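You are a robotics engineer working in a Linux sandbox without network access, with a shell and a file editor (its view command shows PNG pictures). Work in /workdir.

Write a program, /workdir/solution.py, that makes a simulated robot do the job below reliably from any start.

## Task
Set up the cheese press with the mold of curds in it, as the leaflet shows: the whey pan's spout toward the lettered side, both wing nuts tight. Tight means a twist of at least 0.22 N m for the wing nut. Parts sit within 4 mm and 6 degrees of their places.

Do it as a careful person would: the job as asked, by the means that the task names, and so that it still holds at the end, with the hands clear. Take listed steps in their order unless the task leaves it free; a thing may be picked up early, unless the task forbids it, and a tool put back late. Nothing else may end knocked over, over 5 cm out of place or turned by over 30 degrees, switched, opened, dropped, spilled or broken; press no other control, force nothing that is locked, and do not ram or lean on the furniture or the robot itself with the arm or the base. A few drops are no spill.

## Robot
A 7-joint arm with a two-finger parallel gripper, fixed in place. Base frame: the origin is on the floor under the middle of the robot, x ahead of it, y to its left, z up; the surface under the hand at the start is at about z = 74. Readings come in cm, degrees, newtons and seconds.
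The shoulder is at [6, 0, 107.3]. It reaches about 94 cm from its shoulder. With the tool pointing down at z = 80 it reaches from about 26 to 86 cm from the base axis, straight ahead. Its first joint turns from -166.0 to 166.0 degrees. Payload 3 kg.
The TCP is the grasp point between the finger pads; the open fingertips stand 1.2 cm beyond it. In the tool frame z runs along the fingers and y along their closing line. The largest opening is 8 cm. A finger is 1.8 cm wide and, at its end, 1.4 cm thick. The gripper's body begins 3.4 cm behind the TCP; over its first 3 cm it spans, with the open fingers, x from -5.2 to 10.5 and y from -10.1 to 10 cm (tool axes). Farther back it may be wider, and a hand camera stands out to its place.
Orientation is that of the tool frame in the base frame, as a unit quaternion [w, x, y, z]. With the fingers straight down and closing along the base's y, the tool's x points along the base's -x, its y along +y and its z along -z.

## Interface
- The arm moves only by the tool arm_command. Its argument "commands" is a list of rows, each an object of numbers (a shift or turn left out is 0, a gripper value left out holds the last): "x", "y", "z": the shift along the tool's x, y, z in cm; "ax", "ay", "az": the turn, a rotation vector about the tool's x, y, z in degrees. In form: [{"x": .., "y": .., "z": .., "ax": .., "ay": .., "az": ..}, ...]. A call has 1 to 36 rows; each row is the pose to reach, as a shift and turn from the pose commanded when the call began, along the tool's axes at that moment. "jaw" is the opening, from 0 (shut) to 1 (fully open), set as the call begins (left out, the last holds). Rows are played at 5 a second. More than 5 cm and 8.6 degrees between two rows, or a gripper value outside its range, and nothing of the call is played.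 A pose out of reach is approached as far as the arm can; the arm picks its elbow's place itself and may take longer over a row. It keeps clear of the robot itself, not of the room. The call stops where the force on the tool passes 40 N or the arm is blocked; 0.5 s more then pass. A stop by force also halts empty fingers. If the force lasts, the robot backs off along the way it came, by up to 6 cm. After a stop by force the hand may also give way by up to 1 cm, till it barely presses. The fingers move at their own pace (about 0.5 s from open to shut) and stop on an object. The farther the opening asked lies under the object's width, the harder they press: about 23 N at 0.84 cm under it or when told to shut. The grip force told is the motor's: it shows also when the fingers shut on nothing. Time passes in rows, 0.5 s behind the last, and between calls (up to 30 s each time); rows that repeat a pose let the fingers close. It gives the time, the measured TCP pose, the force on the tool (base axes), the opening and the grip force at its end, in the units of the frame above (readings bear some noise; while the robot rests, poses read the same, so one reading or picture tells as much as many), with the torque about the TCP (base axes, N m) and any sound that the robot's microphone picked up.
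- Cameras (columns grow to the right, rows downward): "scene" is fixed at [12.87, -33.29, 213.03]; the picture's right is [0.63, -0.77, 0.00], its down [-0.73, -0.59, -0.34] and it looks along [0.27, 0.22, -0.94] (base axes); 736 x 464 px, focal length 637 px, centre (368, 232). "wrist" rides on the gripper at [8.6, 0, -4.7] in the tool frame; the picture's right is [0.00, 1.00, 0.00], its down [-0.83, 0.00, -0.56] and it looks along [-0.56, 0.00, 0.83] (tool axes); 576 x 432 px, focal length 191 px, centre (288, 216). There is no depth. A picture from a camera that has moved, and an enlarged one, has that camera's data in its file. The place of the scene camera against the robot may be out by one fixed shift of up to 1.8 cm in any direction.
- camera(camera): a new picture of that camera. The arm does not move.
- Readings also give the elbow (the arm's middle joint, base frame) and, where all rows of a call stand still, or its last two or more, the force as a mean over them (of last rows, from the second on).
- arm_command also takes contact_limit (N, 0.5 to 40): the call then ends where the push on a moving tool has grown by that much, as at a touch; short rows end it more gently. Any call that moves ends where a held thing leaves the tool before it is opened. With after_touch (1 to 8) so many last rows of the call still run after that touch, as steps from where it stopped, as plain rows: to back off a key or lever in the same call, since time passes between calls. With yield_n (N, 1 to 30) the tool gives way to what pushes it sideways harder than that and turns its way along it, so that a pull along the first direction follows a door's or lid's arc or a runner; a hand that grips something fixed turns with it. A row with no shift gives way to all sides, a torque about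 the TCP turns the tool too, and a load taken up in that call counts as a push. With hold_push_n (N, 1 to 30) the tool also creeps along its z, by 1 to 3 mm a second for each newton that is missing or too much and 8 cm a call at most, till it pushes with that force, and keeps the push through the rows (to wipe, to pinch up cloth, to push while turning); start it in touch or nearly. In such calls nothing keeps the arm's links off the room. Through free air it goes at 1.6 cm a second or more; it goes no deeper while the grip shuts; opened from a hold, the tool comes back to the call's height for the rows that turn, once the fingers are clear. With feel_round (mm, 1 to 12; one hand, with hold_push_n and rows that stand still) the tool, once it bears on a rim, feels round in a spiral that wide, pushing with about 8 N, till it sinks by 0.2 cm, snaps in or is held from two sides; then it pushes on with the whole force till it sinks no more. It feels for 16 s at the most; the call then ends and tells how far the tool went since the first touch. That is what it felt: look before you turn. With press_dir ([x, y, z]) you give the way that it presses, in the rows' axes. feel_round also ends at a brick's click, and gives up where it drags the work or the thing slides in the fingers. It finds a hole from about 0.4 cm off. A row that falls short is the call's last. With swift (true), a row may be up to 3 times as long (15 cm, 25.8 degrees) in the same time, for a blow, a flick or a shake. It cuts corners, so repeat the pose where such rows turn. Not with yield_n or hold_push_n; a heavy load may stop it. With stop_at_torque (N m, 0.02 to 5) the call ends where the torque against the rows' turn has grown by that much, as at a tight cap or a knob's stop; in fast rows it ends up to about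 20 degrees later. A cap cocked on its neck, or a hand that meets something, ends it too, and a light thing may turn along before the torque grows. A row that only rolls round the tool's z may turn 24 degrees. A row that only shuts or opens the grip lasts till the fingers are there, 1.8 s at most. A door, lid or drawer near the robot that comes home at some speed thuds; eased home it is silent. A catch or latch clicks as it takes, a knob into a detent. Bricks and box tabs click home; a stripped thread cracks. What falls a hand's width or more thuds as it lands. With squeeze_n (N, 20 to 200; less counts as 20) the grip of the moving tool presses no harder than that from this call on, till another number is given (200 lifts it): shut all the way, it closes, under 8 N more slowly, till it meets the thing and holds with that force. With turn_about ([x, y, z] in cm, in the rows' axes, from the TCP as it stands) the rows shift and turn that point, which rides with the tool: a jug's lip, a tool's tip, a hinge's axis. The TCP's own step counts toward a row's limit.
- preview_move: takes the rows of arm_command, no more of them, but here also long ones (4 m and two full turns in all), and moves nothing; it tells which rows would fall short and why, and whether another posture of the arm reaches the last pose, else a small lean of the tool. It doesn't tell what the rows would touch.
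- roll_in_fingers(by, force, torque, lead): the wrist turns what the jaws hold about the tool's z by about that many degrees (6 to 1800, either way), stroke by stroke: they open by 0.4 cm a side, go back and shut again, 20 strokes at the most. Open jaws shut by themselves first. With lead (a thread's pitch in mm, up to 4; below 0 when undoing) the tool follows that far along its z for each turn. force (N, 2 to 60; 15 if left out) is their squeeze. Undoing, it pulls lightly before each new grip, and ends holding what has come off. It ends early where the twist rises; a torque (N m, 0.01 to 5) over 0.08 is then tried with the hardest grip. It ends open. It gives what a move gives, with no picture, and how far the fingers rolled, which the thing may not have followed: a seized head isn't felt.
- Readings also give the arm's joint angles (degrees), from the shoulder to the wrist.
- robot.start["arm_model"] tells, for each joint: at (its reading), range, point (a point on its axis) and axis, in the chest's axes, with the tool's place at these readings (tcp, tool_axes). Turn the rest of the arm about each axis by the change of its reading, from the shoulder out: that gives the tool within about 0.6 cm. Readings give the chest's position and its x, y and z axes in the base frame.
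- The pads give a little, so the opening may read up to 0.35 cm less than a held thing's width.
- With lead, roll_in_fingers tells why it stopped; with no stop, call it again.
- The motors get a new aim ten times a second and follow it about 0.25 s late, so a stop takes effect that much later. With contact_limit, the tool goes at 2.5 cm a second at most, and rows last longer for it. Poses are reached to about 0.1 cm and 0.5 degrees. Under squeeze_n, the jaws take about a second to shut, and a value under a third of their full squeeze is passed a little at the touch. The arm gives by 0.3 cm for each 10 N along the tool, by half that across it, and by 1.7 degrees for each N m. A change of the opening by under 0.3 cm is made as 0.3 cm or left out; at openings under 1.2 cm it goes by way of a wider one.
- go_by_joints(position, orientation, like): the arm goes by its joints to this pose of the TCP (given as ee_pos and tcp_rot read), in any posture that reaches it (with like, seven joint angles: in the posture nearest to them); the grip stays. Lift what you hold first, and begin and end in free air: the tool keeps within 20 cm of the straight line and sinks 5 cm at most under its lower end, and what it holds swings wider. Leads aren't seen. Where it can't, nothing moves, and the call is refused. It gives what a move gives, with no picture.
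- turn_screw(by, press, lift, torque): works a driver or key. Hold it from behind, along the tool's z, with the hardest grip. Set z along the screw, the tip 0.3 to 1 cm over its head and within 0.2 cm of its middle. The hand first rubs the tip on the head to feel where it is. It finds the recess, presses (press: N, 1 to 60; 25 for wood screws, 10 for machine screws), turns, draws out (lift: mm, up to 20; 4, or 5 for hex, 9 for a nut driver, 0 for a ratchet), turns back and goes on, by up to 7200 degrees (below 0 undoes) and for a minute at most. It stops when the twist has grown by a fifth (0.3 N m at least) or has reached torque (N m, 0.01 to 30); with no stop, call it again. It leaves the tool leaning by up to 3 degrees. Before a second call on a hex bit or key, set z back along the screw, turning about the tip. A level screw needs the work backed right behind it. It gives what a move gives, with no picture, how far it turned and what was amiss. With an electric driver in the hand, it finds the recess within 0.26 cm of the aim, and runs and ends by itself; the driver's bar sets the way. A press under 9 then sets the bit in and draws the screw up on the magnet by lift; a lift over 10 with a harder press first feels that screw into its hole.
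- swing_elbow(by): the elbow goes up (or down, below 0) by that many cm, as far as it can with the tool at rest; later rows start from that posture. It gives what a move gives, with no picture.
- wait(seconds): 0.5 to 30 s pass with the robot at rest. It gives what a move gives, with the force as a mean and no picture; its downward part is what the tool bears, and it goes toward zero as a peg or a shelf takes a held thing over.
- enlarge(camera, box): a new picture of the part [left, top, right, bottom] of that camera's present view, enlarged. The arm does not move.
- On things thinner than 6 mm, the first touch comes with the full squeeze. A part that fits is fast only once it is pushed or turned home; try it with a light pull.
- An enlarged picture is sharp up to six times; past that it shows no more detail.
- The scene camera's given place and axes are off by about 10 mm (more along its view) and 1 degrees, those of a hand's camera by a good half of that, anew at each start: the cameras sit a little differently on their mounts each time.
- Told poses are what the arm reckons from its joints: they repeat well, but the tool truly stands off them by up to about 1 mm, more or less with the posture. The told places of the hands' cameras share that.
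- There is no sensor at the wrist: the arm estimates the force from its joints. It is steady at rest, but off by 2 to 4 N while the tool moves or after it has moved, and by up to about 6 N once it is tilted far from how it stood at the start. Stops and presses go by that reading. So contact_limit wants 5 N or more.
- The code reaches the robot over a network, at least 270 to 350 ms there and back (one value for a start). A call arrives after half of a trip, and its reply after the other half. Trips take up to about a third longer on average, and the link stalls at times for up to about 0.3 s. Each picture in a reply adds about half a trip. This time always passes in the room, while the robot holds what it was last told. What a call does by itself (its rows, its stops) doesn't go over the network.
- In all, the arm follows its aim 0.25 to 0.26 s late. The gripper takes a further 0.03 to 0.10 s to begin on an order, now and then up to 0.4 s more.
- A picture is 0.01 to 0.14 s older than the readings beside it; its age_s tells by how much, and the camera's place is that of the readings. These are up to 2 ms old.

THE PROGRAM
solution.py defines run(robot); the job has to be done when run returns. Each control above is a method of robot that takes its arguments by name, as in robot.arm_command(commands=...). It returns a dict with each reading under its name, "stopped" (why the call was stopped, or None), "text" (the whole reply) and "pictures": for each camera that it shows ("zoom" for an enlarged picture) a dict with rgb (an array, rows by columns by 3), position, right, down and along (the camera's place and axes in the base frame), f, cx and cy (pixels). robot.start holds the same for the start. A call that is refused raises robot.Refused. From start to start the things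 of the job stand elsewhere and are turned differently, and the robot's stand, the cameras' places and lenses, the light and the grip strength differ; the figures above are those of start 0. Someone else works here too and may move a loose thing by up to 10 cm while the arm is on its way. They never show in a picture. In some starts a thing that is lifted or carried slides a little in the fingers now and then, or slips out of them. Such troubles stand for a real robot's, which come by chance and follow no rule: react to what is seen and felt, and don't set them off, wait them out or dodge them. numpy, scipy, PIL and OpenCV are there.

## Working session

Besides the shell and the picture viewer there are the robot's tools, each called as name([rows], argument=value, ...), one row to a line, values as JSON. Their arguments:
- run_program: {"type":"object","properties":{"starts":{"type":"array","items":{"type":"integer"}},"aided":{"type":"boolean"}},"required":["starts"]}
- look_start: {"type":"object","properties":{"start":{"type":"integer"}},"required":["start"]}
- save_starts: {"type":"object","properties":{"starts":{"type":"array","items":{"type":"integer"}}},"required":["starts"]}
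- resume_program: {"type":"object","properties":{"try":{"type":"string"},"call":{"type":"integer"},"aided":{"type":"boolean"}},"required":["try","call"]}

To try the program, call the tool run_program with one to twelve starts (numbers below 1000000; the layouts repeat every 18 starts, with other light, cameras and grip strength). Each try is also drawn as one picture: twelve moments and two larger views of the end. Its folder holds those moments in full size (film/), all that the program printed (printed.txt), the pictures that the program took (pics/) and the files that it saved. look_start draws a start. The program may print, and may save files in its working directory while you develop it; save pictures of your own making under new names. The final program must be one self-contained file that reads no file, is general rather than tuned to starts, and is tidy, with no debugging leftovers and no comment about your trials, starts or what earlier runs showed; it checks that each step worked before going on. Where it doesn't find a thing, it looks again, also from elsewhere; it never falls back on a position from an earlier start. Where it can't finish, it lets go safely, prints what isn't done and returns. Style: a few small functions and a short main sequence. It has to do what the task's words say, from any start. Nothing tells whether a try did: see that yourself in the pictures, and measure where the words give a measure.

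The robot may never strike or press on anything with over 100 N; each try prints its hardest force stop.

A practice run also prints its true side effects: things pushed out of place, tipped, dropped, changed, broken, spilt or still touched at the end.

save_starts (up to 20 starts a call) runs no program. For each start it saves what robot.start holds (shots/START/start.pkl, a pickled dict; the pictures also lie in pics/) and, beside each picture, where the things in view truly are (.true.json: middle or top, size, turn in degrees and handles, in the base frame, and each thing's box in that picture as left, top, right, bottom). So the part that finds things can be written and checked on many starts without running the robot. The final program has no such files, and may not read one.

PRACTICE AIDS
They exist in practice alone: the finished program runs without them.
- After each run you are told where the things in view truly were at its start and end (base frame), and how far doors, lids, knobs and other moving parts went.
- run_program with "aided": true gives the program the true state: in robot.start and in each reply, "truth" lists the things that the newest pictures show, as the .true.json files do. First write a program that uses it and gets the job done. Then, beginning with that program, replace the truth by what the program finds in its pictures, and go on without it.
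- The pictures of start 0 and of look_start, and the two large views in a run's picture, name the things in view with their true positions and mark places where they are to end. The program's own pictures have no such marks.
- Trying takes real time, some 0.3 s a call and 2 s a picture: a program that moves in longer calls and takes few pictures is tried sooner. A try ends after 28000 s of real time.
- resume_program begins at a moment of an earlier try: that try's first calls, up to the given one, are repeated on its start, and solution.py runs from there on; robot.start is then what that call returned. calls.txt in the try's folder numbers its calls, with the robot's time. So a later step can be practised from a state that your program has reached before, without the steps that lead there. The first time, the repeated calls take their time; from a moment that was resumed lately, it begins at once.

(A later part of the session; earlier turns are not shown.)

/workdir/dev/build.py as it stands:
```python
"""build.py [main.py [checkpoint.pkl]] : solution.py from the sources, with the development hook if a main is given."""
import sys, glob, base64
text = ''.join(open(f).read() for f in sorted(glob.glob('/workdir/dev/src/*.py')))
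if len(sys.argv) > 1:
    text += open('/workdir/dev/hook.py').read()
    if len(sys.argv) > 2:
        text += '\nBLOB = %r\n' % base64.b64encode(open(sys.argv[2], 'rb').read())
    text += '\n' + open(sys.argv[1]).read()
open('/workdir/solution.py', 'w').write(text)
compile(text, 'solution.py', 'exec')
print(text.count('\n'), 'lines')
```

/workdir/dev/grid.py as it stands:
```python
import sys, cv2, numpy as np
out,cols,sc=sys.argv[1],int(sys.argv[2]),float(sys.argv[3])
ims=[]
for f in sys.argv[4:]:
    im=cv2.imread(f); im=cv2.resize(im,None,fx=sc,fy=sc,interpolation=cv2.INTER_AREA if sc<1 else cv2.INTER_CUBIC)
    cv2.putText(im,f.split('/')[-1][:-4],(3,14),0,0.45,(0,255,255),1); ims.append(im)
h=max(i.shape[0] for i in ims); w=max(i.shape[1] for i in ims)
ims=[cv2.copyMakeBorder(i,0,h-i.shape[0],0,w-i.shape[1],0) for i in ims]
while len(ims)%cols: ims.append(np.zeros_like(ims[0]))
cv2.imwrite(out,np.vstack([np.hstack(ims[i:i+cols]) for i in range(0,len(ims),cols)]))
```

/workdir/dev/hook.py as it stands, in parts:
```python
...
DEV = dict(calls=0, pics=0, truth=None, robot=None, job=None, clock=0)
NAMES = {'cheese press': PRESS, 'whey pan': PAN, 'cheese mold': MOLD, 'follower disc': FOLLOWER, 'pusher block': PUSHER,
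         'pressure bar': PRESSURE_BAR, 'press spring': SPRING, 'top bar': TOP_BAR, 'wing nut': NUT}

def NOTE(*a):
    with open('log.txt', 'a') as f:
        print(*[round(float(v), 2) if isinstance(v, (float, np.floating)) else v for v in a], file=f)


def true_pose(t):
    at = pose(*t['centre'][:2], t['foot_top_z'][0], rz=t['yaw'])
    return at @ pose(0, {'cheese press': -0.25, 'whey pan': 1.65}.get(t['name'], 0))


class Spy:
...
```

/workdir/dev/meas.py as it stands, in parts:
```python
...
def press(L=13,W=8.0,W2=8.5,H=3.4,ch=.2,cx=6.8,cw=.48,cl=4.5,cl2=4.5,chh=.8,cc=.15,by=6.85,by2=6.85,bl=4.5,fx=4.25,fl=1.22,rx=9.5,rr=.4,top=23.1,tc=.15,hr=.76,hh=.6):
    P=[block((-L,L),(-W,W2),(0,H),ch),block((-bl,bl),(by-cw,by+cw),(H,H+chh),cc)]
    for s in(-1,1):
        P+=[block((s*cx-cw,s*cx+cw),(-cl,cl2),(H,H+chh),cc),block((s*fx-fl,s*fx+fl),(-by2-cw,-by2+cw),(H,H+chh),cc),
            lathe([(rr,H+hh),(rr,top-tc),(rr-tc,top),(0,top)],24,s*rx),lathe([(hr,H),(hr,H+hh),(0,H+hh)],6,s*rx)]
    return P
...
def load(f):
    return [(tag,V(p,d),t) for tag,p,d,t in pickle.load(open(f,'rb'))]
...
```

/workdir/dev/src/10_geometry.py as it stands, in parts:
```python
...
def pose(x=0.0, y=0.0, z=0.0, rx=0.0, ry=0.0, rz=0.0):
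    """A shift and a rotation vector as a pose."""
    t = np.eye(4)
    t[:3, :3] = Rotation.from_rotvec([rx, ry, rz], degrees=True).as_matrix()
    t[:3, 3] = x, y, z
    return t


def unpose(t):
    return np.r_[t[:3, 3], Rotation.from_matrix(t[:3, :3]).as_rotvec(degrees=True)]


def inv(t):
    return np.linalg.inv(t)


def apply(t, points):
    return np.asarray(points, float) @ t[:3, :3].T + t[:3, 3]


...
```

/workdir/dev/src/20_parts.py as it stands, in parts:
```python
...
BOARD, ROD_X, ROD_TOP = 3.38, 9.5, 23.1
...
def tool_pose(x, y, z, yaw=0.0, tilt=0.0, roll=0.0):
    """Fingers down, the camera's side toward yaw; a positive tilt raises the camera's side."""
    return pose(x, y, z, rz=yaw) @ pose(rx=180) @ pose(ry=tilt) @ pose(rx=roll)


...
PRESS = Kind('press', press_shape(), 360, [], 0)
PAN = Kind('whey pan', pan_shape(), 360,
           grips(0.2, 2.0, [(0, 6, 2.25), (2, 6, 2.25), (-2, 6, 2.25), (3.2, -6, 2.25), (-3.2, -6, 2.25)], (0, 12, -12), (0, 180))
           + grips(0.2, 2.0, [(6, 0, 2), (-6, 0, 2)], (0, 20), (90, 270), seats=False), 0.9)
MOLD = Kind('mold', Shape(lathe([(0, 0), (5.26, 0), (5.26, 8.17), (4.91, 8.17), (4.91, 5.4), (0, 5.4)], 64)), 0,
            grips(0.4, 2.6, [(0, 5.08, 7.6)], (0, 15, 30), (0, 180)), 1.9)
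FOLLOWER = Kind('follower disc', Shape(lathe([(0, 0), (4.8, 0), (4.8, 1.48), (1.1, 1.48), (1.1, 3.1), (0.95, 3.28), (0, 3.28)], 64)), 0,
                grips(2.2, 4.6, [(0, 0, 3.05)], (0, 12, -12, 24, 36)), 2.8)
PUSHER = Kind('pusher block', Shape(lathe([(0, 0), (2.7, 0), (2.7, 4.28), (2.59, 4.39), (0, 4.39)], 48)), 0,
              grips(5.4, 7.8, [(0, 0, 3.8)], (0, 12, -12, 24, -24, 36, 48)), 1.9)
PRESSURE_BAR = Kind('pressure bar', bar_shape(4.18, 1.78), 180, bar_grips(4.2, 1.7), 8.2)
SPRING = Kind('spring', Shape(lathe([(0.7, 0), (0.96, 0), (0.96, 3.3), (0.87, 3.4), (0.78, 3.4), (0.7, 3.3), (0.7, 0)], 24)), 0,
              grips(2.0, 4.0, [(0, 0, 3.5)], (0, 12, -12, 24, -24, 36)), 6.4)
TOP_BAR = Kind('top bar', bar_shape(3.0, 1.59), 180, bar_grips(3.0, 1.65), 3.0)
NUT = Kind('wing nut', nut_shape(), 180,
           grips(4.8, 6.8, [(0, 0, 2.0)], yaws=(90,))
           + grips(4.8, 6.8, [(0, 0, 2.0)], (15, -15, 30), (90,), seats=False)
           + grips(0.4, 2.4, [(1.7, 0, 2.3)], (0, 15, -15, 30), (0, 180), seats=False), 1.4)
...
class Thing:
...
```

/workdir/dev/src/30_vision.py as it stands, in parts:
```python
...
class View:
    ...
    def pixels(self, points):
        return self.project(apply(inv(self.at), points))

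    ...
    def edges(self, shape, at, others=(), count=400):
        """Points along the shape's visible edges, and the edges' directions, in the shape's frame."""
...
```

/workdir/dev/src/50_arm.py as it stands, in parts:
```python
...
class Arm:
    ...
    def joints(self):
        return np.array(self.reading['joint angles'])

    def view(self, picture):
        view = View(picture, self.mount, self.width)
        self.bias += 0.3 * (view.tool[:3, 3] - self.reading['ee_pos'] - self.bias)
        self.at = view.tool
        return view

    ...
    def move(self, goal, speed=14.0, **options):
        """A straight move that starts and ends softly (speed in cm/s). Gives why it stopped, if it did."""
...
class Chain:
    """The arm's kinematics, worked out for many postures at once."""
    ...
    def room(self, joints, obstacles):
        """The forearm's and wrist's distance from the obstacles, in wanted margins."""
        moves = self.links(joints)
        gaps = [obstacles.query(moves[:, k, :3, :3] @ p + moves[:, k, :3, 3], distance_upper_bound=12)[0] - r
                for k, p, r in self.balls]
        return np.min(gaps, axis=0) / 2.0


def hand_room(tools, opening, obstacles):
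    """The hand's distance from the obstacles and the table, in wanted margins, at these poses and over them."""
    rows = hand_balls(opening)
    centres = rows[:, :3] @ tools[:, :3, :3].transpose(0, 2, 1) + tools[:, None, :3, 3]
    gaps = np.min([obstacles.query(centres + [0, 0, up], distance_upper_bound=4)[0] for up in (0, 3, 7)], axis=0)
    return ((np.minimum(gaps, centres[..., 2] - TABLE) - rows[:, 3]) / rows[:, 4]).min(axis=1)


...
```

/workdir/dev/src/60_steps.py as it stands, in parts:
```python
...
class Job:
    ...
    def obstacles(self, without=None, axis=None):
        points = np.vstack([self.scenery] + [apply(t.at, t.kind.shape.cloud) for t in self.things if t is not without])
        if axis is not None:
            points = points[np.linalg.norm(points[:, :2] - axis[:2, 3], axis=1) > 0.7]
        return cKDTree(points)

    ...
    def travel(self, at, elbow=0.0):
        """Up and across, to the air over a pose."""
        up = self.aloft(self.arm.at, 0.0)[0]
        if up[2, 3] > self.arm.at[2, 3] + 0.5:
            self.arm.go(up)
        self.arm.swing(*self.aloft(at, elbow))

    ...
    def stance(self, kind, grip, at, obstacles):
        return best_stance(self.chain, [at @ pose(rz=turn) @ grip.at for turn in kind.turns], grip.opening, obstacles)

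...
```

```bash
cd /workdir; cut -c1-260 runs/009_start0/log.txt
```

```text
   #1 1s arm 2 [-0.01  0.01 -3.53  0.   -0.    0.  ]  -> [ 44.81 -18.63 103.73] F [-1.2 -0.8 -0.8] M [ 0.09 -0.2   0.  ] w 8.0 0.1 -11  
   #2 4s go_ 0   -> [ 47.05   4.01 107.93] F [ 1.  -1.9 -0.9] M [ 0.21  0.2  -0.02] w 8.0 0.1 [  0 -22  -3 141  21  65  73]  
   #4 6s go_ 0   -> [ 47.09   4.06 105.  ] F [-0.9  0.  -1.5] M [-0.14 -0.05  0.  ] w 8.0 0.0 [  5 -22   0 145   0  57  90]  
   #6 10s go_ 0   -> [ 47.09   4.11 105.97] F [ 0.4 -0.4 -1.6] M [-0.01 -0.05 -0.01] w 8.0 0.0 [  6 -23  -1 144   0  59   0]  
   #8 12s go_ 0   -> [ 47.07   4.05 107.92] F [ 0.5  0.4 -1.9] M [-0.06  0.08  0.  ] w 8.0 0.0 [  6  -8   0 124   0  89   0]  
   #10 15s go_ 0   -> [ 47.05   4.06 114.97] F [-0.3 -1.2 -0.6] M [ 0.06 -0.01 -0.06] w 8.0 0.0 [  6 -26   0 134   0  73 -45]  
   #12 17s go_ 0   -> [ 47.1    4.08 104.96] F [-0.7 -1.  -0.6] M [ 0.02 -0.07  0.05] w 8.0 0.0 [  7 -22  -1 145   0  57 -90]  
   #14 19s go_ 0   -> [ 47.05   4.14 107.91] F [-0.8 -0.6 -1.3] M [-0.01 -0.17 -0.03] w 8.0 0.1 [ 10 -22   3 141 -21  65 -73]  
   #16 23s go_ 0   -> [ 47.09   4.08 105.97] F [-1.2 -1.4 -1.6] M [ 0.05 -0.09  0.03] w 8.0 0.0 [   7  -23   -2  144   -1   58 -174]  
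 fit p8 cheese press q 0.93 at [47.04  3.94 74.  ] tilt 0.0 moved [ 0.06 -0.01  0.    0.    0.   -1.26] err [-0.01 -0.06  0.  ] -0.0 true tilt 0 mount [-0.44  0.64 -1.24 -0.16  0.18 -0.36]
 fit p8 cheese press q 0.93 at [47.04  3.94 74.  ] tilt 0.0 moved [-0.  0.  0.  0.  0. -0.] err [-0.01 -0.06  0.  ] -0.0 true tilt 0 mount [-0.45  0.64 -1.24 -0.17  0.2  -0.35]
== checkpoint cal call 17 clock 23.2 real 17
   #18 31s go_ 0   -> [ 44.81  29.99 103.71] F [ 0.  -1.3 -1.1] M [ 0.    0.01 -0.05] w 8.0 0.1 [ 35  -7   2 132   0  55   5]  
   #19 32s arm 2 [0. 0. 0. 0. 0. 0.] {'jaw': 0.25} -> [ 44.82  29.98 103.72] F [ 0.2 -1.2 -1. ] M [-0.01  0.04 -0.03] w 2.0 0.0 5  
 fit p9 whey pan q 0.91 at [38.98 33.15 74.  ] tilt 0.0 moved [-0.04  0.02  0.    0.    0.    0.2 ] err [ 0.07 -0.03  0.  ] 0.2 true tilt 0
   #21 36s arm 8 [-0.12 -0.   21.52 -0.17  0.02 -0.21]  -> [44.92 30.09 82.15] F [ 0.1 -1.1  0.6] M [0.14 0.08 0.09] w 2.0 0.0 4  
 fit p10 whey pan q 0.64 at [38.96 33.11 74.  ] tilt 0.0 moved [-0.03 -0.03  0.    0.    0.    0.08] err [ 0.06 -0.07  0.  ] 0.3 true tilt 0
   #23 38s arm 2 [ 0.05 -0.1   3.44  0.32  0.15 -0.23]  -> [45.   29.93 78.77] F [-0.6 -0.4 -0.2] M [-0.02 -0.07  0.11] w 2.0 0.2 5  
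   #24 39s arm 5 [ 0.  -0.   2.5 -0.   0.   0. ] {'contact_limit': 8} -> [45.   29.91 76.19] F [-0.6 -1.9 -0.2] M [ 0.13 -0.08  0.03] w 2.0 0.1 5  
   #25 41s arm 2 [0. 0. 0. 0. 0. 0.] {'jaw': 0.0} -> [44.99 29.9  76.19] F [-0.4 -2.2 -0.4] M [ 0.22 -0.13  0.03] w 0.28 22.9 5  
   #26 42s arm 3 [ 0. -0. -3.  0. -0.  0.]  -> [44.97 29.95 79.24] F [-0.8 -1.1 -3.4] M [-0.02 -0.23  0.04] w 0.28 22.7 5  
 fit p11 whey pan q 0.58 at [38.95 32.98 77.1 ] tilt 2.44 moved [-0.03 -0.03  0.03  0.61  2.37 -0.09] err [-0.03 -0.09  0.3 ] -0.4 true tilt 1
   #28 46s arm 10 [ -0.05  -0.15 -26.24  -0.    -0.    -0.  ]  -> [ 45.17  29.98 105.45] F [ 0.8 -0.3 -2.8] M [ 0.01 -0.06  0.05] w 0.28 23.2 4  
   #29 49s go_ 0   -> [ 41.06   0.82 105.42] F [ 0.1 -0.9 -2.8] M [-0.06  0.16  0.01] w 0.28 23.2 [  0 -34   2 154   1  61  90]  
 fit p12 whey pan q 0.6 at [ 46.92   4.01 103.3 ] tilt 1.72 moved [ 0.04  0.   -0.03 -0.01 -0.73 -0.07] err [-0.03 -0.09  0.3 ] 0.1 true tilt 1
   #31 52s arm 9 [ 0.01  0.04 23.48 -0.48 -1.65  0.09]  -> [41.06  0.88 81.95] F [-0.7 -0.8 -1.5] M [ 0.04 -0.04  0.06] w 0.28 22.7 100  
 fit p13 whey pan q 0.55 at [46.96  3.97 79.74] tilt 0.56 moved [ 0.01 -0.02  0.01  0.4   0.5   0.1 ] err [-0.09 -0.13  0.34] -0.1 true tilt 2
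   #33 54s arm 1 [ 0.02  0.07  0.97 -0.33 -0.45 -0.08]  -> [41.15  0.87 81.03] F [-1.  -1.5 -1.7] M [ 0.08 -0.01  0.11] w 0.28 23.4 103  
   #34 56s arm 5 [ 0.06 -0.03  1.7   0.   -0.    0.  ] {'contact_limit': 7} -> [41.11  0.83 79.58] F [ 0.4 -0.4  0. ] M [-0.15  0.07  0.05] w 0.28 22.9 104 stopped in row 5: the force on the tool changed by as much as was asked; the commanded pose now lies on 
seat whey pan [ 0.02 -0.03 -0.02 -0.43  0.28 -0.1 ] z 3.36
   #35 57s arm 2 [0. 0. 0. 0. 0. 0.] {'jaw': 0.25} -> [41.17  0.89 79.59] F [ 0.6 -1.1  0.4] M [0.02 0.04 0.07] w 1.98 0.0 106  
   #36 59s arm 4 [-0.16  0.05 -5.    0.    0.    0.  ]  -> [41.1   0.88 84.57] F [-0.1 -1.2 -1.6] M [0.04 0.04 0.07] w 1.98 0.1 98  
 fit p14 whey pan q 0.58 at [47.06  3.95 77.38] tilt 0.0 moved [-0.    0.02  0.    0.    0.    0.  ] err [ 0.01 -0.15 -0.02] -0.1 true tilt 0
== checkpoint 0 call 37 clock 58.6 real 48
   #38 62s arm 7 [ -0.74   0.33 -19.2   -0.    -0.    -0.  ]  -> [ 41.13   0.85 103.82] F [-0.3 -1.  -0.7] M [ 0.1  -0.06 -0.04] w 1.98 0.0 92  
   #39 66s go_ 0   -> [ 41.99 -23.34 103.67] F [-0.7 -1.1 -1.4] M [ 0.12 -0.03  0.03] w 1.98 0.0 [-32 -18  -1 144   0  54 -34]  
   #40 67s arm 2 [0. 0. 0. 0. 0. 0.] {'jaw': 0.33} -> [ 42.   -23.32 103.64] F [-0.4 -0.7 -0.9] M [0.05 0.   0.03] w 2.58 0.1 -34  
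 fit p15 cheese mold q 0.92 at [ 41.97 -18.35  74.  ] tilt 0.0 moved [ 0.   -0.01  0.    0.    0.   -0.  ] err [ 0.07 -0.05  0.  ] -0.0 true tilt 0
   #42 70s arm 6 [-0.08 -0.04 16.13  0.06  0.07 -0.06]  -> [ 42.08 -23.29  87.56] F [-0.9  0.  -0.4] M [-0.08 -0.15  0.07] w 2.58 0.0 -34  
 fit p16 cheese mold q 0.58 at [ 41.96 -18.34  74.  ] tilt 0.0 moved [-0.02  0.    0.    0.    0.   -0.  ] err [ 0.06 -0.04  0.  ] -0.0 true tilt 0
   #44 72s arm 2 [-0.03 -0.03  3.52  0.04  0.06 -0.05]  -> [ 42.09 -23.31  84.05] F [-0.9  0.6 -1. ] M [-0.01 -0.08  0.04] w 2.58 0.0 -34  
   #45 73s arm 5 [ 0.   0.   2.5 -0.  -0.   0. ] {'contact_limit': 8} -> [ 42.14 -23.4   81.53] F [-0.2 -0.3 -0.1] M [ 0.05 -0.02  0.11] w 2.58 0.1 -34  
   #46 75s arm 2 [0. 0. 0. 0. 0. 0.] {'jaw': 0.0} -> [ 42.13 -23.39  81.55] F [-0.1  0.3  0.1] M [0.07 0.1  0.04] w 0.28 23.0 -34  
   #47 76s arm 3 [ 0.  0. -3. -0.  0.  0.]  -> [ 42.09 -23.37  84.5 ] F [-0.6 -0.4 -6. ] M [-0.18 -0.16  0.02] w 0.28 22.9 -33  
 fit p17 cheese mold q 0.8 at [ 42.1  -18.53  77.01] tilt 0.44 moved [-0.12 -0.04 -0.05  0.39  0.18  0.45] err [-0.   -0.13  0.11] -0.0 true tilt 1
   #49 80s arm 10 [ -0.04  -0.02 -26.03   0.    -0.    -0.  ]  -> [ 42.22 -23.36 110.59] F [-0.3 -1.8 -6. ] M [-0.16 -0.06  0.04] w 0.28 22.8 -34  
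   #50 82s go_ 0   -> [ 52.2    4.05 110.54] F [-1.2 -1.3 -6. ] M [ 0.12 -0.29 -0.04] w 0.28 23.1 [  5 -16   0 131   0  64 -85]  
 fit p18 cheese mold q 0.89 at [ 47.18   4.14 103.01] tilt 0.6 moved [-0.    0.   -0.01  0.18 -0.03  0.  ] err [-0.02 -0.06  0.11] -0.0 true tilt 0
   #52 85s arm 8 [ 0.29  0.07 22.08 -0.58  0.14  0.  ]  -> [52.14  3.77 88.44] F [ 0.2 -0.5 -6.2] M [-0.12 -0.19  0.05] w 0.28 22.7 -85  
 fit p19 cheese mold q 0.89 at [47.05  3.84 80.99] tilt 0.1 moved [-0.01  0.    0.01 -0.   -0.03 -0.09] err [-0.05 -0.06  0.09] -0.0 true tilt 0
   #54 87s arm 1 [-0.09 -0.    1.01 -0.03 -0.09 -0.  ]  -> [52.1   3.9  87.49] F [ 0.  -1.3 -5.6] M [-0.06 -0.23  0.05] w 0.28 23.2 -85  
   #55 89s arm 7 [ 0.01 -0.03  2.7  -0.    0.   -0.  ] {'contact_limit': 7} -> [52.18  3.82 85.37] F [ 0.4 -0.3 -5.5] M [-0.08 -0.21  0.02] w 0.28 22.7 -85 stopped in row 7: the force on the tool changed by as much as was asked; the commanded pose now lies on 
seat mold [  0.09   0.03   0.34  -0.33   0.14 149.64] z 3.92
   #56 90s arm 2 [0. 0. 0. 0. 0. 0.] {'jaw': 0.33} -> [52.07  3.86 85.36] F [ 0.3 -1.  -1.1] M [ 0.05 -0.03  0.03] w 2.57 0.0 -85  
   #57 92s arm 4 [ 0.01  0.06 -5.   -0.    0.    0.  ]  -> [52.03  3.83 90.35] F [-1.  -0.1 -0.7] M [ 0.02 -0.03 -0.03] w 2.57 0.1 -85  
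 fit p20 cheese mold q 0.39 at [47.13  4.12 77.58] tilt 0.0 moved [-0.01  0.01  0.    0.    0.    0.  ] err [ 0.03  0.12 -0.22] -0.0 true tilt 0
== checkpoint 1 call 58 clock 91.9 real 75
   #59 94s arm 5 [ -0.     0.13 -13.39  -0.    -0.    -0.  ]  -> [ 52.04   3.85 103.78] F [-0.1 -0.1 -0.8] M [-0.12 -0.03 -0.05] w 2.57 0.0 -85  
   #60 98s go_ 0   -> [ 40.62 -40.17 103.66] F [ 0.  -0.7 -1.3] M [0.   0.04 0.08] w 2.57 0.0 [-44  -1  -6 125   0  56 -23]  
   #61 99s arm 2 [0. 0. 0. 0. 0. 0.] {'jaw': 0.57} -> [ 40.62 -40.17 103.66] F [ 0.2 -0.6 -1.3] M [-0.02  0.07  0.08] w 4.56 0.1 -22  
 fit p21 follower disc q 0.9 at [ 40.53 -40.38  74.  ] tilt 0.0 moved [ 0.02  0.04  0.    0.    0.   -0.  ] err [ 0.03 -0.08  0.  ] 0.0 true tilt 0
   #63 103s arm 8 [ 0.03 -0.2  20.66  0.28  0.03 -0.23]  -> [ 40.39 -40.35  82.98] F [-0.2 -1.6 -0.4] M [ 0.17 -0.02  0.09] w 4.56 0.1 -23  
 fit p22 follower disc q 0.74 at [ 40.51 -40.41  74.  ] tilt 0.0 moved [-0.04  0.02  0.    0.    0.   -0.  ] err [ 0.01 -0.11  0.  ] 0.0 true tilt 0
   #65 105s arm 2 [-0.11  0.12  3.53 -0.28  0.05  0.23]  -> [ 40.6  -40.36  79.52] F [ 0.3 -0.2 -0.8] M [-0.03  0.04  0.06] w 4.56 0.0 -23  
   #66 106s arm 5 [ 0.  -0.   2.5 -0.   0.  -0. ] {'contact_limit': 8} -> [ 40.55 -40.31  76.99] F [ 0.  -1.1  0.3] M [0.05 0.05 0.08] w 4.56 0.1 -23  
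   #67 108s arm 2 [0. 0. 0. 0. 0. 0.] {'jaw': 0.0} -> [ 40.55 -40.3   76.96] F [-0.1 -0.8  0.3] M [0.01 0.04 0.07] w 2.13 23.3 -23  
   #68 109s arm 3 [ 0.  0. -3.  0. -0.  0.]  -> [ 40.56 -40.32  80.02] F [-1.4 -1.  -1.4] M [ 0.03 -0.15  0.02] w 2.13 22.9 -23  
 fit p23 follower disc q 0.52 at [ 40.54 -40.4   76.98] tilt 0.25 moved [ 0.03 -0.    0.02 -0.06  0.21 -0.67] err [ 0.04 -0.1  -0.02] -0.0 true tilt 0
   #70 113s arm 10 [ -0.1    0.09 -26.04   0.     0.     0.  ]  -> [ 40.72 -40.29 106.1 ] F [-0.3 -1.6 -2.5] M [ 0.02 -0.16  0.12] w 2.13 22.7 -22  
   #71 116s go_ 0   -> [ 47.07   4.06 106.04] F [-0.4 -2.  -1. ] M [ 0.16 -0.03  0.03] w 2.13 23.4 [  5 -23   0 144   0  59 -25]  
 fit p24 follower disc q 0.53 at [ 47.04   3.94 102.8 ] tilt 0.81 moved [-0.1   0.01  0.26  0.12  0.61  0.18] err [ 0.04 -0.06 -0.  ] -0.0 true tilt 0
   #73 118s arm 6 [ 0.05 -0.02 15.52  0.02 -0.81  0.  ]  -> [46.98  3.96 90.56] F [-0.6 -1.4  0.2] M [ 0.04 -0.1  -0.09] w 2.13 22.7 -25  
 fit p25 follower disc q 0.55 at [47.    3.87 87.29] tilt 0.96 moved [ 0.1  -0.01  0.   -0.06 -0.78 -0.31] err [ 0.1  -0.13  0.09] 0.0 true tilt 1
   #75 120s arm 1 [-0.11  0.04  1.01  0.    0.96  0.  ]  -> [47.17  4.05 89.49] F [ 0.  -0.9 -1. ] M [-0.03 -0.04 -0.03] w 2.13 23.4 -24  
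   #76 123s arm 9 [ 0.  -0.   3.6 -0.   0.  -0. ] {'contact_limit': 7} -> [47.12  4.11 86.38] F [-0.7 -1.2  0.3] M [-0.04 -0.12  0.06] w 2.13 22.9 -24 stopped in row 9: the force on the tool changed by as much as was asked; the commanded pose now lies on the r
seat follower disc [  -0.03    0.03    0.14    0.3    -0.11 -134.06] z 9.12
   #77 124s arm 2 [0. 0. 0. 0. 0. 0.] {'jaw': 0.57} -> [47.11  4.11 86.38] F [-0.8 -0.8 -0.3] M [-0.08 -0.09  0.09] w 4.63 0.1 -24  
   #78 126s arm 4 [ 0.01 -0.02 -5.   -0.   -0.   -0.  ]  -> [47.11  4.11 91.46] F [-0.3 -1.1  0. ] M [-0.01  0.    0.02] w 4.63 0.1 -24  
 fit p26 follower disc q 0.42 at [47.2   4.03 82.98] tilt 0.0 moved [-0.05  0.03  0.    0.    0.    0.  ] err [ 0.2  -0.07 -0.22] -0.0 true tilt 0
== checkpoint 2 call 79 clock 125.6 real 104
   #80 128s arm 5 [ -0.05  -0.03 -12.24  -0.    -0.    -0.  ]  -> [ 47.14   4.11 103.65] F [ 0.2  0.2 -1.3] M [-0.04 -0.03  0.05] w 4.63 0.0 -24  
   #81 130s go_ 0   -> [ 44.93  49.28 103.73] F [-1.3 -1.  -0.5] M [ 0.05 -0.07 -0.02] w 4.63 0.0 [ 50  15   2 103  -1  61 -21]  
   #82 132s arm 2 [0. 0. 0. 0. 0. 0.] {'jaw': 0.97} -> [ 45.    49.06 103.77] F [-1.3 -1.  -0.5] M [ 0.02 -0.06 -0.05] w 7.83 0.0 -21  
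 fit p27 pusher block q 0.88 at [45.05 48.95 74.  ] tilt 0.0 moved [ 0.04  0.03  0.    0.    0.   -0.  ] err [ 0.05 -0.05  0.  ] 0.0 true tilt 0
   #84 135s arm 8 [ 0.08 -0.08 20.03 -0.02  0.25  0.01]  -> [45.1  49.02 83.67] F [-0.5 -0.9 -0.8] M [ 0.01 -0.05 -0.02] w 7.83 0.2 -20  
 fit p28 pusher block q 0.94 at [45.   48.98 74.  ] tilt 0.0 moved [-0.04 -0.06  0.    0.    0.   -0.  ] err [-0.   -0.02  0.  ] 0.0 true tilt 0
   #86 137s arm 2 [-0.07  0.05  3.44  0.03  0.03  0.02]  -> [45.02 49.11 80.19] F [ 0.  -1.8 -0.7] M [0.11 0.05 0.09] w 7.83 0.1 -20  
   #87 138s arm 5 [-0.  -0.   2.5 -0.  -0.  -0. ] {'contact_limit': 8} -> [45.05 48.99 77.75] F [-0.1 -1.7 -0.2] M [ 0.2  -0.04  0.04] w 7.83 0.1 -21  
   #88 140s arm 2 [0. 0. 0. 0. 0. 0.] {'jaw': 0.0} -> [45.02 49.   77.76] F [-0.6 -1.7 -0.3] M [ 0.21 -0.09  0.07] w 5.21 23.1 -21  
   #89 141s arm 3 [ 0.  0. -3.  0. -0.  0.]  -> [45.02 49.02 80.75] F [ 0.1 -0.4 -1.6] M [ 0.05 -0.02  0.02] w 5.21 23.2 -21  
 fit p29 pusher block q 1.0 at [44.99 48.96 77.04] tilt 0.17 moved [-0.01 -0.   -0.03  0.09 -0.16 -0.22] err [-0.01 -0.04  0.04] -0.0 true tilt 0
   #91 145s arm 10 [ -0.     0.02 -25.97   0.    -0.     0.  ]  -> [ 45.09  49.15 106.73] F [-0.5 -0.2 -2.5] M [-0.12 -0.11  0.13] w 5.21 22.4 -21  
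   #92 148s go_ 0   -> [ 47.13   4.11 106.67] F [ 0.1 -0.6 -0.4] M [-0.07 -0.01  0.03] w 5.21 23.1 [  6 -23   0 143   0  60 -24]  
 fit p30 pusher block q 0.93 at [ 47.12   4.01 103.  ] tilt 0.33 moved [-0.01  0.   -0.    0.02  0.21 -0.99] err [ 0.02 -0.09  0.1 ] 0.0 true tilt 0
   #94 151s arm 6 [ 0.14  0.01 15.14 -0.3   0.13  0.  ]  -> [47.    4.06 91.61] F [ 0.3 -1.1  0.1] M [ 0.   -0.07  0.03] w 5.21 23.1 -24  
 fit p31 pusher block q 1.0 at [47.02  3.97 87.9 ] tilt 0.26 moved [ 0.01 -0.    0.   -0.01 -0.23 -0.17] err [ 0.02 -0.13  0.1 ] 0.0 true tilt 0
   #96 152s arm 1 [-0.02 -0.02  1.04  0.23  0.12  0.  ]  -> [47.02  4.06 90.5 ] F [ 0.1 -0.7 -1.1] M [-0.03  0.01  0.04] w 5.21 22.8 -24  
   #97 155s arm 7 [-0.01 -0.    2.7   0.   -0.    0.  ] {'contact_limit': 7} -> [47.03  4.07 88.36] F [ 0.2 -0.9  0.4] M [0.02 0.05 0.08] w 5.21 23.2 -24 stopped in row 7: the force on the tool changed by as much as was asked; the commanded pose now lies on th
seat pusher block [-0.04 -0.04  0.2   0.03  0.19 61.19] z 10.66
   #98 157s arm 2 [0. 0. 0. 0. 0. 0.] {'jaw': 0.97} -> [46.97  4.01 88.35] F [ 0.4 -1.1 -0.2] M [0.08 0.09 0.09] w 7.81 0.0 -24  
   #99 158s arm 4 [ 0.01  0.02 -5.    0.   -0.   -0.  ]  -> [46.94  4.01 93.3 ] F [-0.4 -1.4 -1. ] M [ 0.16 -0.07  0.08] w 7.81 0.0 -24  
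 fit p32 pusher block q 0.56 at [47.08  4.02 84.46] tilt 0.0 moved [ 0.   -0.02  0.    0.    0.    0.  ] err [ 0.08 -0.08 -0.14] 0.0 true tilt 0
== checkpoint 3 call 100 clock 158.4 real 130
   #101 161s arm 4 [  0.01   0.05 -10.35   0.     0.    -0.  ]  -> [ 46.95   4.05 103.68] F [ 0.  -0.8 -1.9] M [-0.06  0.12  0.08] w 7.81 0.1 -24  
   #102 164s go_ 0   -> [ 54.65  34.1  103.82] F [-1.4 -0.7 -0.8] M [-0.04 -0.13  0.27] w 7.81 0.0 [ 29  16  11 101 -18  76 -45]  
   #103 165s arm 2 [0. 0. 0. 0. 0. 0.] {'jaw': 0.78} -> [ 54.64  34.1  103.81] F [-1.4 -0.5 -0.7] M [-0.04 -0.11  0.27] w 6.21 0.0 -45  
 fit p33 pressure bar q 1.0 at [54.69 34.5  74.  ] tilt 0.0 moved [ 0.02  0.    0.    0.    0.   -0.11] err [ 0.09 -0.1   0.  ] 0.4 true tilt 0
   #105 169s arm 8 [-6.83 -0.14 21.1   0.21  0.08 -0.31]  -> [54.8  34.24 81.57] F [-0.9 -1.2 -1.4] M [-0.03 -0.24  0.19] w 6.21 0.1 -36  
 fit p34 pressure bar q 1.0 at [54.65 34.52 74.  ] tilt 0.0 moved [-0.03 -0.04  0.    0.    0.   -0.  ] err [ 0.05 -0.08  0.  ] 0.4 true tilt 0
   #107 171s arm 2 [-0.93  0.12  3.31 -0.18  0.15 -0.02]  -> [54.66 34.05 78.18] F [ 0.1 -1.1 -0.4] M [ 0.01 -0.06  0.11] w 6.21 0.1 -35  
   #108 173s arm 5 [-0.77 -0.    2.38  0.    0.   -0.  ] {'contact_limit': 8} -> [54.73 34.06 75.72] F [-1.3 -1.9 -1.5] M [-0.06 -0.17  0.12] w 6.21 0.1 -34  
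   #109 174s arm 2 [0. 0. 0. 0. 0. 0.] {'jaw': 0.0} -> [54.71 34.03 75.71] F [-1.6 -2.  -1.3] M [-0.08 -0.22  0.15] w 4.18 23.7 -34  
   #110 176s arm 3 [ 0.93  0.   -2.85  0.    0.   -0.  ]  -> [54.67 34.   78.71] F [-2.3 -1.5 -2.4] M [-0.14 -0.22  0.09] w 4.18 22.7 -35  
 fit p35 pressure bar q 0.99 at [54.64 34.46 77.  ] tilt 0.16 moved [-0.07 -0.01  0.03  0.01 -0.15 -0.  ] err [-0.06 -0.04 -0.  ] 0.4 true tilt 0
   #112 179s arm 10 [  8.04  -0.02 -24.76  -0.    -0.     0.  ]  -> [ 54.74  34.09 104.69] F [-1.3 -1.2 -2.5] M [-0.06 -0.14  0.09] w 4.18 22.5 -46  
   #113 182s go_ 0   -> [ 47.03   3.51 104.74] F [-0.1 -0.5 -3. ] M [-0.16 -0.18 -0.02] w 4.18 23.3 [ 10 -20   2 144 -20  61 -68]  
 fit p36 pressure bar q 0.98 at [ 47.02   4.   102.98] tilt 0.58 moved [-0.02  0.01  0.04  0.23  0.3   0.  ] err [ 0.02 -0.1  -0.02] 0.3 true tilt 0
   #115 183s arm 2 [-1.31 -0.01  4.23 -0.64 -0.13  0.11]  -> [ 47.05   3.53 100.31] F [-2.5  0.  -1.4] M [-0.2  -0.29  0.2 ] w 4.18 23.0 -66  
 fit p37 pressure bar q 0.96 at [47.02  4.04 98.6 ] tilt 0.14 moved [ 0.01 -0.   -0.02 -0.04 -0.14  0.01] err [ 0.02 -0.06 -0.  ] -0.2 true tilt 0
   #117 185s arm 1 [-0.24 -0.03  1.02  0.15  0.12 -0.2 ]  -> [47.07  3.37 99.25] F [-1.5 -1.3 -1.6] M [-0.04 -0.18  0.29] w 4.18 23.2 -65  
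   #118 191s arm 23 [-2.78 -0.03  8.56 -0.    0.    0.  ] {'contact_limit': 7} -> [47.07  3.41 90.71] F [-1.1 -2.1 -0.4] M [ 0.04 -0.19  0.06] w 4.18 22.9 -58 stopped in row 23: the force on the tool changed by as much as was asked; the commanded pose now lies
seat pressure bar [ 0.05  0.    0.14 -0.17  0.01 -0.24] z 14.99
   #119 192s arm 2 [0. 0. 0. 0. 0. 0.] {'jaw': 0.78} -> [47.07  3.42 90.71] F [-0.4 -2.1 -1.3] M [ 0.07 -0.11  0.05] w 6.18 0.2 -58  
   #120 194s arm 4 [ 1.54  0.03 -4.76  0.   -0.   -0.  ]  -> [47.03  3.38 95.72] F [-0.3 -1.6 -0.8] M [-0.06 -0.06  0.01] w 6.18 0.0 -63  
 fit p38 pressure bar q 0.9 at [47.02  3.89 88.85] tilt 0.0 moved [ 0.06 -0.03  0.    0.    0.    0.1 ] err [-0.08 -0.11 -0.15] -0.2 true tilt 0
== checkpoint 4 call 121 clock 193.7 real 159
   #122 196s arm 3 [ 2.48  0.03 -7.68 -0.   -0.    0.  ]  -> [ 47.03   3.46 103.85] F [-0.6 -1.9 -1.7] M [ 0.03 -0.07  0.01] w 6.18 0.2 -68  
   #123 199s go_ 0   -> [ 36.67  -7.51 103.76] F [ 0.5 -1.7 -0.1] M [0.15 0.07 0.08] w 6.18 0.0 [ -11  -48    0  168   -8   50 -142]  
   #124 200s arm 2 [0. 0. 0. 0. 0. 0.] {'jaw': 0.5} -> [ 36.68  -7.51 103.78] F [ 0.6 -1.9  0. ] M [0.15 0.08 0.09] w 3.98 0.1 -142  
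 fit p39 press spring q 0.66 at [34.74 -7.19 74.  ] tilt 0.0 moved [ 0.07 -0.01  0.    0.    0.    0.  ] err [ 0.04 -0.09  0.  ] 0.0 true tilt 0
   #126 203s arm 8 [-5.92  1.03 19.51 -0.02 -0.22 -0.06]  -> [35.56 -7.19 91.87] F [-0.7 -0.7 -0.7] M [-0.13 -0.1   0.04] w 3.98 0.0 -104  ["out of reach, approached as far as the arm can: row 5 (row 5: the arm would meet the robot's body; short by 2.0 cm and 
Traceback (most recent call last):
  File "solution.py", line 878, in run
    job.install(*step)
    ~~~~~~~~~~~^^^^^^^
  File "solution.py", line 749, in install
    self.pick(thing, grip, pick)
    ~~~~~~~~~^^^^^^^^^^^^^^^^^^^
  File "solution.py", line 700, in pick
    arm.go(raised(thing.at @ inv(hold), height))
    ~~~~~~^^^^^^^^^^^^^^^^^^^^^^^^^^^^^^^^^^^^^^
  File "solution.py", line 475, in go
    raise Trouble(f'the arm did not arrive ({self.reading["stopped"] or "out of reach"})')
<run_path>.Trouble: the arm did not arrive (out of reach)
```

View /workdir/runs/009_start0/film.png

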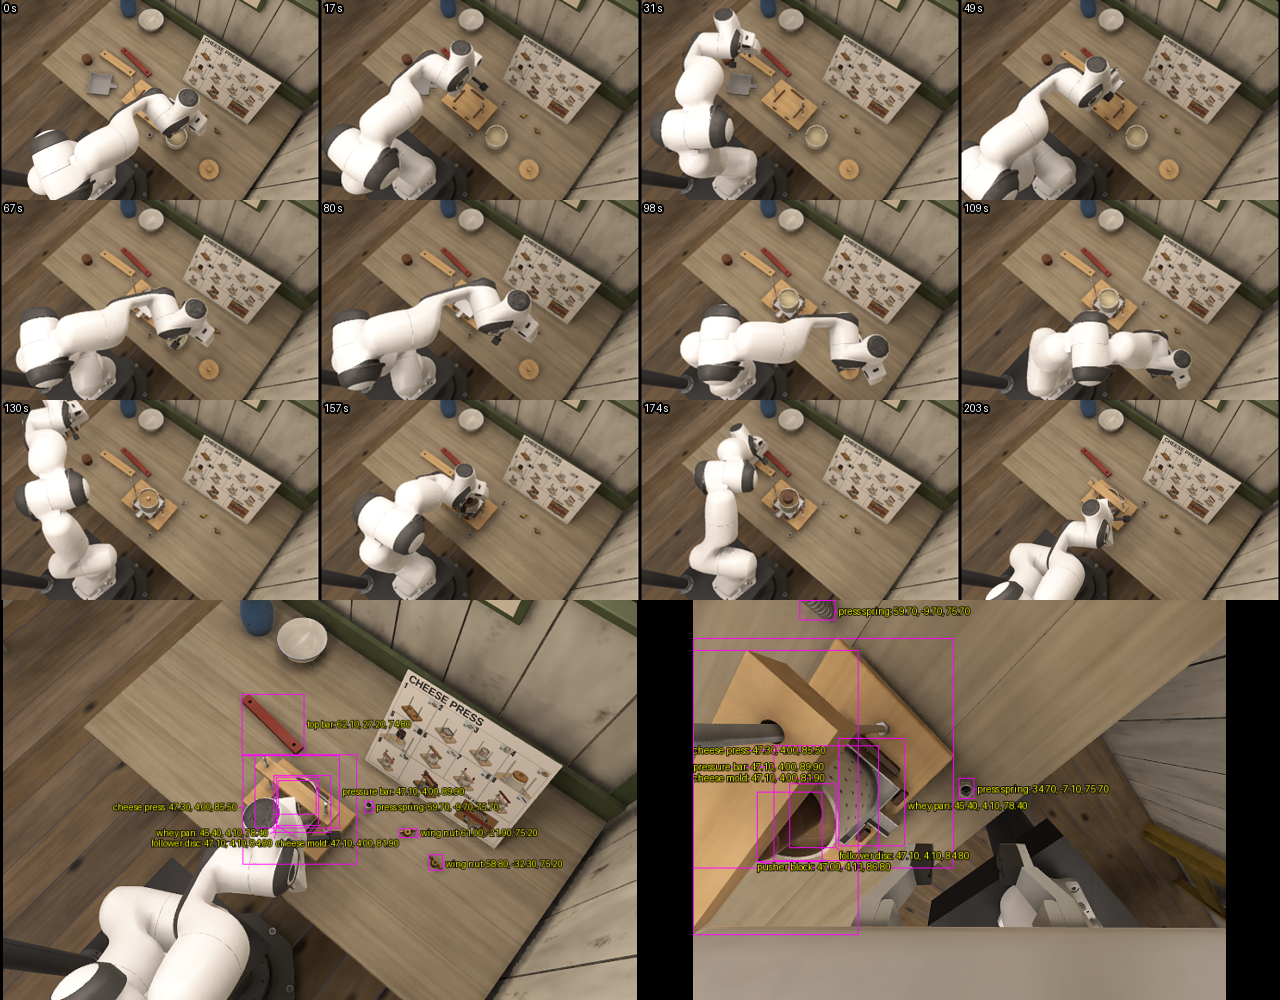

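```bash
cd /workdir; R=runs/009_start0; python3 dev/grid.py dev/a.png 3 1 $R/ov010* $R/ov013* $R/ov016* $R/ov019* $R/ov023* $R/ov025*; grep -o "out of reach.*" $R/log.txt; ls $R | head -50
```

```text
out of reach, approached as far as the arm can: row 5 (row 5: the arm would meet the robot's body; short by 2.0 cm and 0.0 degrees)"]
out of reach"})')
out of reach)
calls.txt
cp_0.pkl
cp_1.pkl
cp_2.pkl
cp_3.pkl
cp_4.pkl
cp_cal.pkl
film
film.png
log.txt
ov008_001_press.jpg
ov008_002_press.jpg
ov009_003_pan.jpg
ov010_004_pan.jpg
ov011_005_pan.jpg
ov012_006_pan.jpg
ov013_007_pan.jpg
ov014_008_pan.jpg
ov015_009_mold.jpg
ov016_010_mold.jpg
ov017_011_mold.jpg
ov018_012_mold.jpg
ov019_013_mold.jpg
ov020_014_mold.jpg
ov021_015_disc.jpg
ov022_016_disc.jpg
ov023_017_disc.jpg
ov024_018_disc.jpg
ov025_019_disc.jpg
ov026_020_disc.jpg
ov027_021_block.jpg
ov028_022_block.jpg
ov029_023_block.jpg
ov030_024_block.jpg
ov031_025_block.jpg
ov032_026_block.jpg
ov033_027_bar.jpg
ov034_028_bar.jpg
ov035_029_bar.jpg
ov036_030_bar.jpg
ov037_031_bar.jpg
ov038_032_bar.jpg
ov039_033_spring.jpg
pics
printed.txt
solution.py
```

View /workdir/dev/a.png

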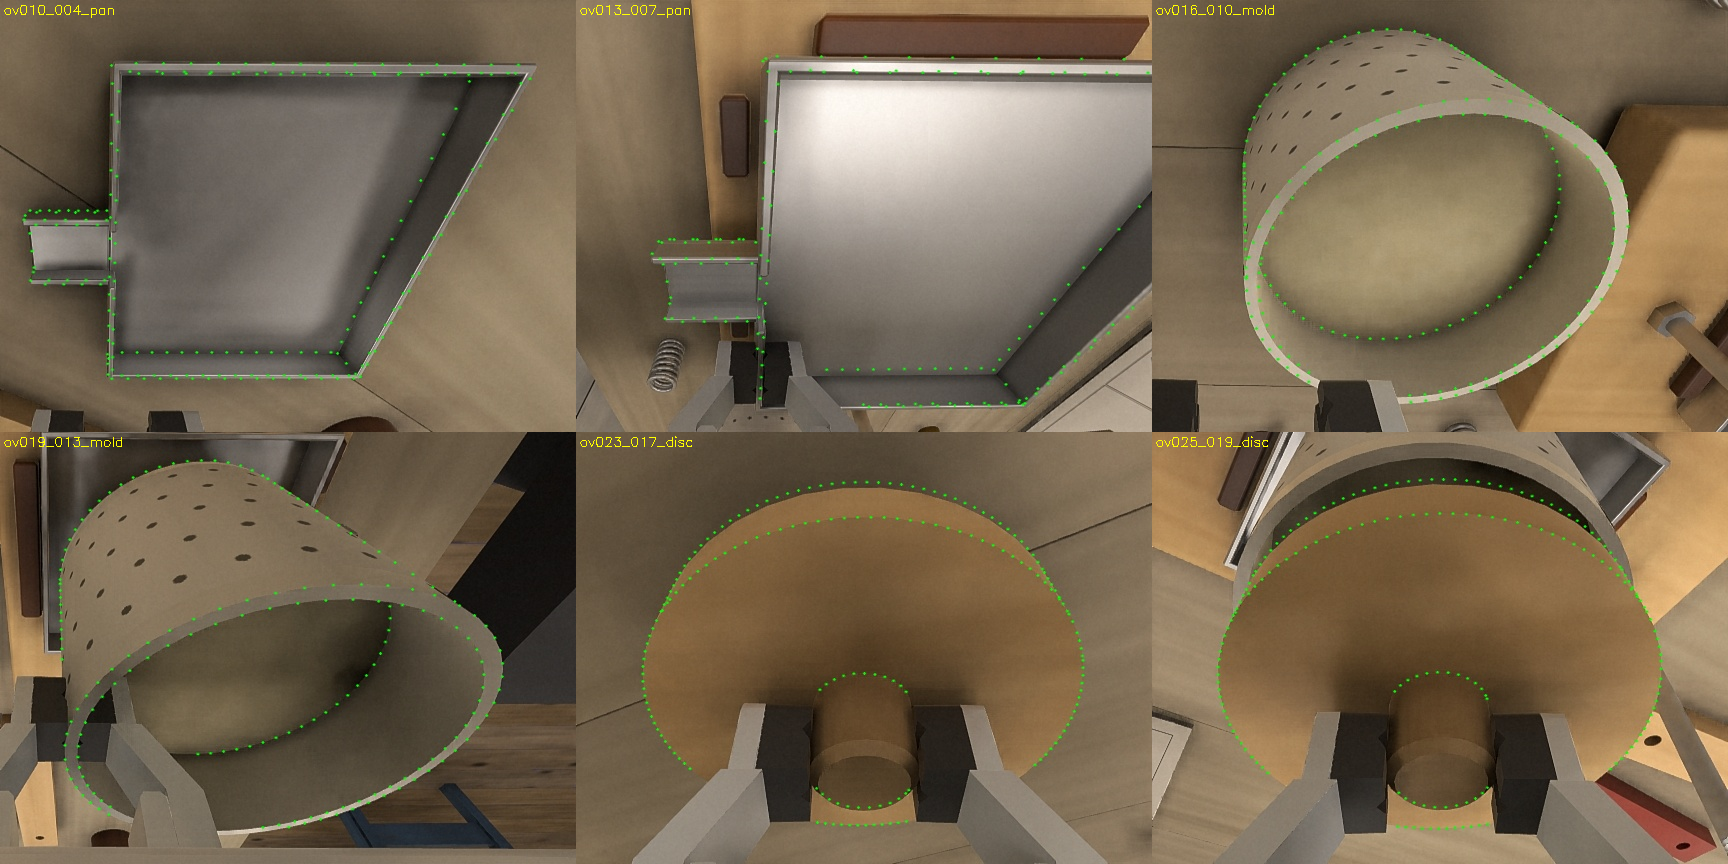

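```bash
cd /workdir; cat > dev/off.py <<'E'
"""Offline access to the sources."""
import glob, pickle, json, os, sys
exec(''.join(open(f).read() for f in sorted(glob.glob('/workdir/dev/src/*.py'))))
np.set_printoptions(precision=2, suppress=True, linewidth=200)
NAMES = {'cheese press': PRESS, 'whey pan': PAN, 'cheese mold': MOLD, 'follower disc': FOLLOWER, 'pusher block': PUSHER,
         'pressure bar': PRESSURE_BAR, 'press spring': SPRING, 'top bar': TOP_BAR, 'wing nut': NUT}
KINDS = {k.name: k for k in NAMES.values()}
def true_pose(t):
    at = pose(*t['centre'][:2], t['foot_top_z'][0], rz=t['yaw'])
    return at @ pose(0, {'cheese press': -0.25, 'whey pan': 1.65}.get(t['name'], 0))
def load_job(path):
    s = pickle.load(open(path, 'rb'))
    job = Job.__new__(Job)
    job.chain = Chain(s['start']); job.scenery = s['scenery']; job.held = None; job.hold = s['hold']
    job.things = [Thing(KINDS[n], at, seated) for n, at, seated in s['things']]
    job.press = next(t for t in job.things if t.kind is PRESS)
    return job, s
def picture(run, n):
    f = glob.glob(f'/workdir/runs/{run}*/pics/{n:03d}_*.png')
    f = [x for x in f if 'scene' not in x][0]
    p = json.load(open(f[:-4] + '.json')); p['rgb'] = cv2.imread(f)[..., ::-1].copy()
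    return p
def overlay(view, items, colour=(0, 255, 0)):
    im = np.ascontiguousarray(view.rgb[..., ::-1]).copy()
    for shape, at, others in items:
        pts, _ = view.edges(shape, at, others, 250)
        for u, v in view.pixels(apply(at, pts)):
            cv2.circle(im, (int(u * 16), int(v * 16)), 12, colour, -1, cv2.LINE_AA, 4)
    return im
E
cat > dev/t1.py <<'E'
exec(open('/workdir/dev/off.py').read())
job,s=load_job('runs/009_start0/cp_4.pkl')
th=min((t for t in job.things if t.kind is SPRING),key=lambda t:t.at[0,3])
seat=job.press.at@pose(-ROD_X,0,16.8)
a,b=job.obstacles(th),job.obstacles(th,seat)
for g in SPRING.grips:
    p,q=job.stance(SPRING,g,th.at,a),job.stance(SPRING,g,seat,b)
    print(round(g.cost,2),round(p.cost,2),p.elbow,p.joints.round(),hand_room(p.at[None],4.0,a),job.chain.room(p.joints[None],a),'|',round(q.cost,2),q.joints.round(),hand_room(q.at[None],4.0,b))
print(job.chain.limits, job.chain.points)
E
python3 dev/t1.py; cat runs/009_start0/pics/010*.json; ls runs/009_start0/pics | head -20
```

```text
0.0 0.78 -9.0 [-64.  16.  32. 164. -73.   9.  -6.] [4.04] [3.06] | 0.04 [ 18.  -8.   0. 149.   0.  39. -27.] [12.38]
0.3 0.42 0.0 [  -6.   16.  -16.  154. -135.    1.  -22.] [1.28] [inf] | 0.0 [ 27.  -3.  -7. 141.  -7.  53. -21.] [11.99]
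0.3 0.86 0.0 [ -25.   12.   19.  163.   82.    7. -149.] [3.28] [1.38] | 0.19 [ 18. -11.   0. 157.   6.  23. -17.] [11.97]
0.6 0.33 0.0 [ -11.   11.   -5.  160. -141.   16.  -11.] [1.51] [inf] | 0.01 [  2.   4.  20. 132. -11.  67. -16.] [11.79]
0.6 0.65 0.0 [ -17.   11.    5.  160.  142.   16. -169.] [4.31] [inf] | 0.26 [   2.   -6.   10.  147.   36.   47. -120.] [11.91]
0.9 0.34 0.0 [ -3.  14. -21. 159.  73.  42.  10.] [2.4] [2.49] | 0.0 [  4.   9.  23. 127. -23.  78. -21.] [11.76]
[[-164.  164.]
 [ -99.   99.]
 [-164.  164.]
 [   6.  174.]
 [-164.  164.]
 [ -33.  179.]
 [-209.  119.]] [[  5.98   0.01 107.3 ]
 [  5.98   0.01 107.3 ]
 [ -4.34  -3.33 136.98]
 [  2.77  -6.98 139.04]
 [ 36.18 -16.76 120.86]
 [ 36.18 -16.76 120.86]
 [ 44.78 -18.62 110.16]]
000_scene.json
000_scene.png
000_wrist.json
000_wrist.png
003_zoom.json
003_zoom.png
006_zoom.json
006_zoom.png
008_zoom.json
008_zoom.png
011_zoom.json
011_zoom.png
013_zoom.json
013_zoom.png
016_zoom.json
016_zoom.png
018_zoom.json
018_zoom.png
021_zoom.json
021_zoom.pngcat: 'runs/009_start0/pics/010*.json': No such file or directory
```

```bash
cd /workdir; cat > dev/main2.py <<'E'
def run(robot):
    DEV['t0'] = time.time()
    raw = robot
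    robot = Spy(robot)
    job = Job(robot); arm = job.arm
    data = []
    def rec(tag):
        data.append((tag, arm.at.copy(), arm.joints, np.array(arm.reading['elbow'])))
    az = 85
    def P(r, z, yaw=180, tilt=0):
        return tool_pose(6 + r * np.cos(np.radians(az)), r * np.sin(np.radians(az)), z, az + yaw, tilt)
    try:
        for n, (r, yaw, tilt, elbow) in enumerate([(55, 180, 0, 18), (55, 90, 20, -18), (40, 270, 0, 12), (31, 180, 0, 0), (31, 180, -15, 0), (45, 100, 0, 0), (45, 345, 0, 0), (76, 180, 0, 0)]):
            job.travel(P(r, 104, yaw, tilt), elbow); rec((n, 'top'))
            for z in (104, 97, 90, 83, 83, 104):
                arm.move(P(r, z, yaw, tilt)); rec((n, z))
            if n == 3:
                for z in (104, 92, 80, 76):
                    for tl in (-24, -12, 0, 12, 24):
                        for yw in (180, 90, 0):
                            rows = [dict(zip(('x', 'y', 'z', 'ax', 'ay', 'az'), map(float, unpose(inv(arm.at) @ P(rr, z, yw if yw else 5, tl))))) for rr in np.arange(38, 19, -1.5)]
                            out = raw.preview_move(commands=rows)
                            NOTE('preview', z, tl, yw, {k: v for k, v in out.items() if k != 'text'} if z == 104 and tl == -24 else '', out['text'][:330].replace('\n', ' | '))
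    except Exception:
        NOTE(traceback.format_exc())
        print(traceback.format_exc()[-300:])
    pickle.dump((data, {k: v for k, v in raw.start.items() if k in ('arm_model', 'chest position')}), open('null.pkl', 'wb'))
E
python3 dev/build.py dev/main2.py
```

```text
894 lines
```

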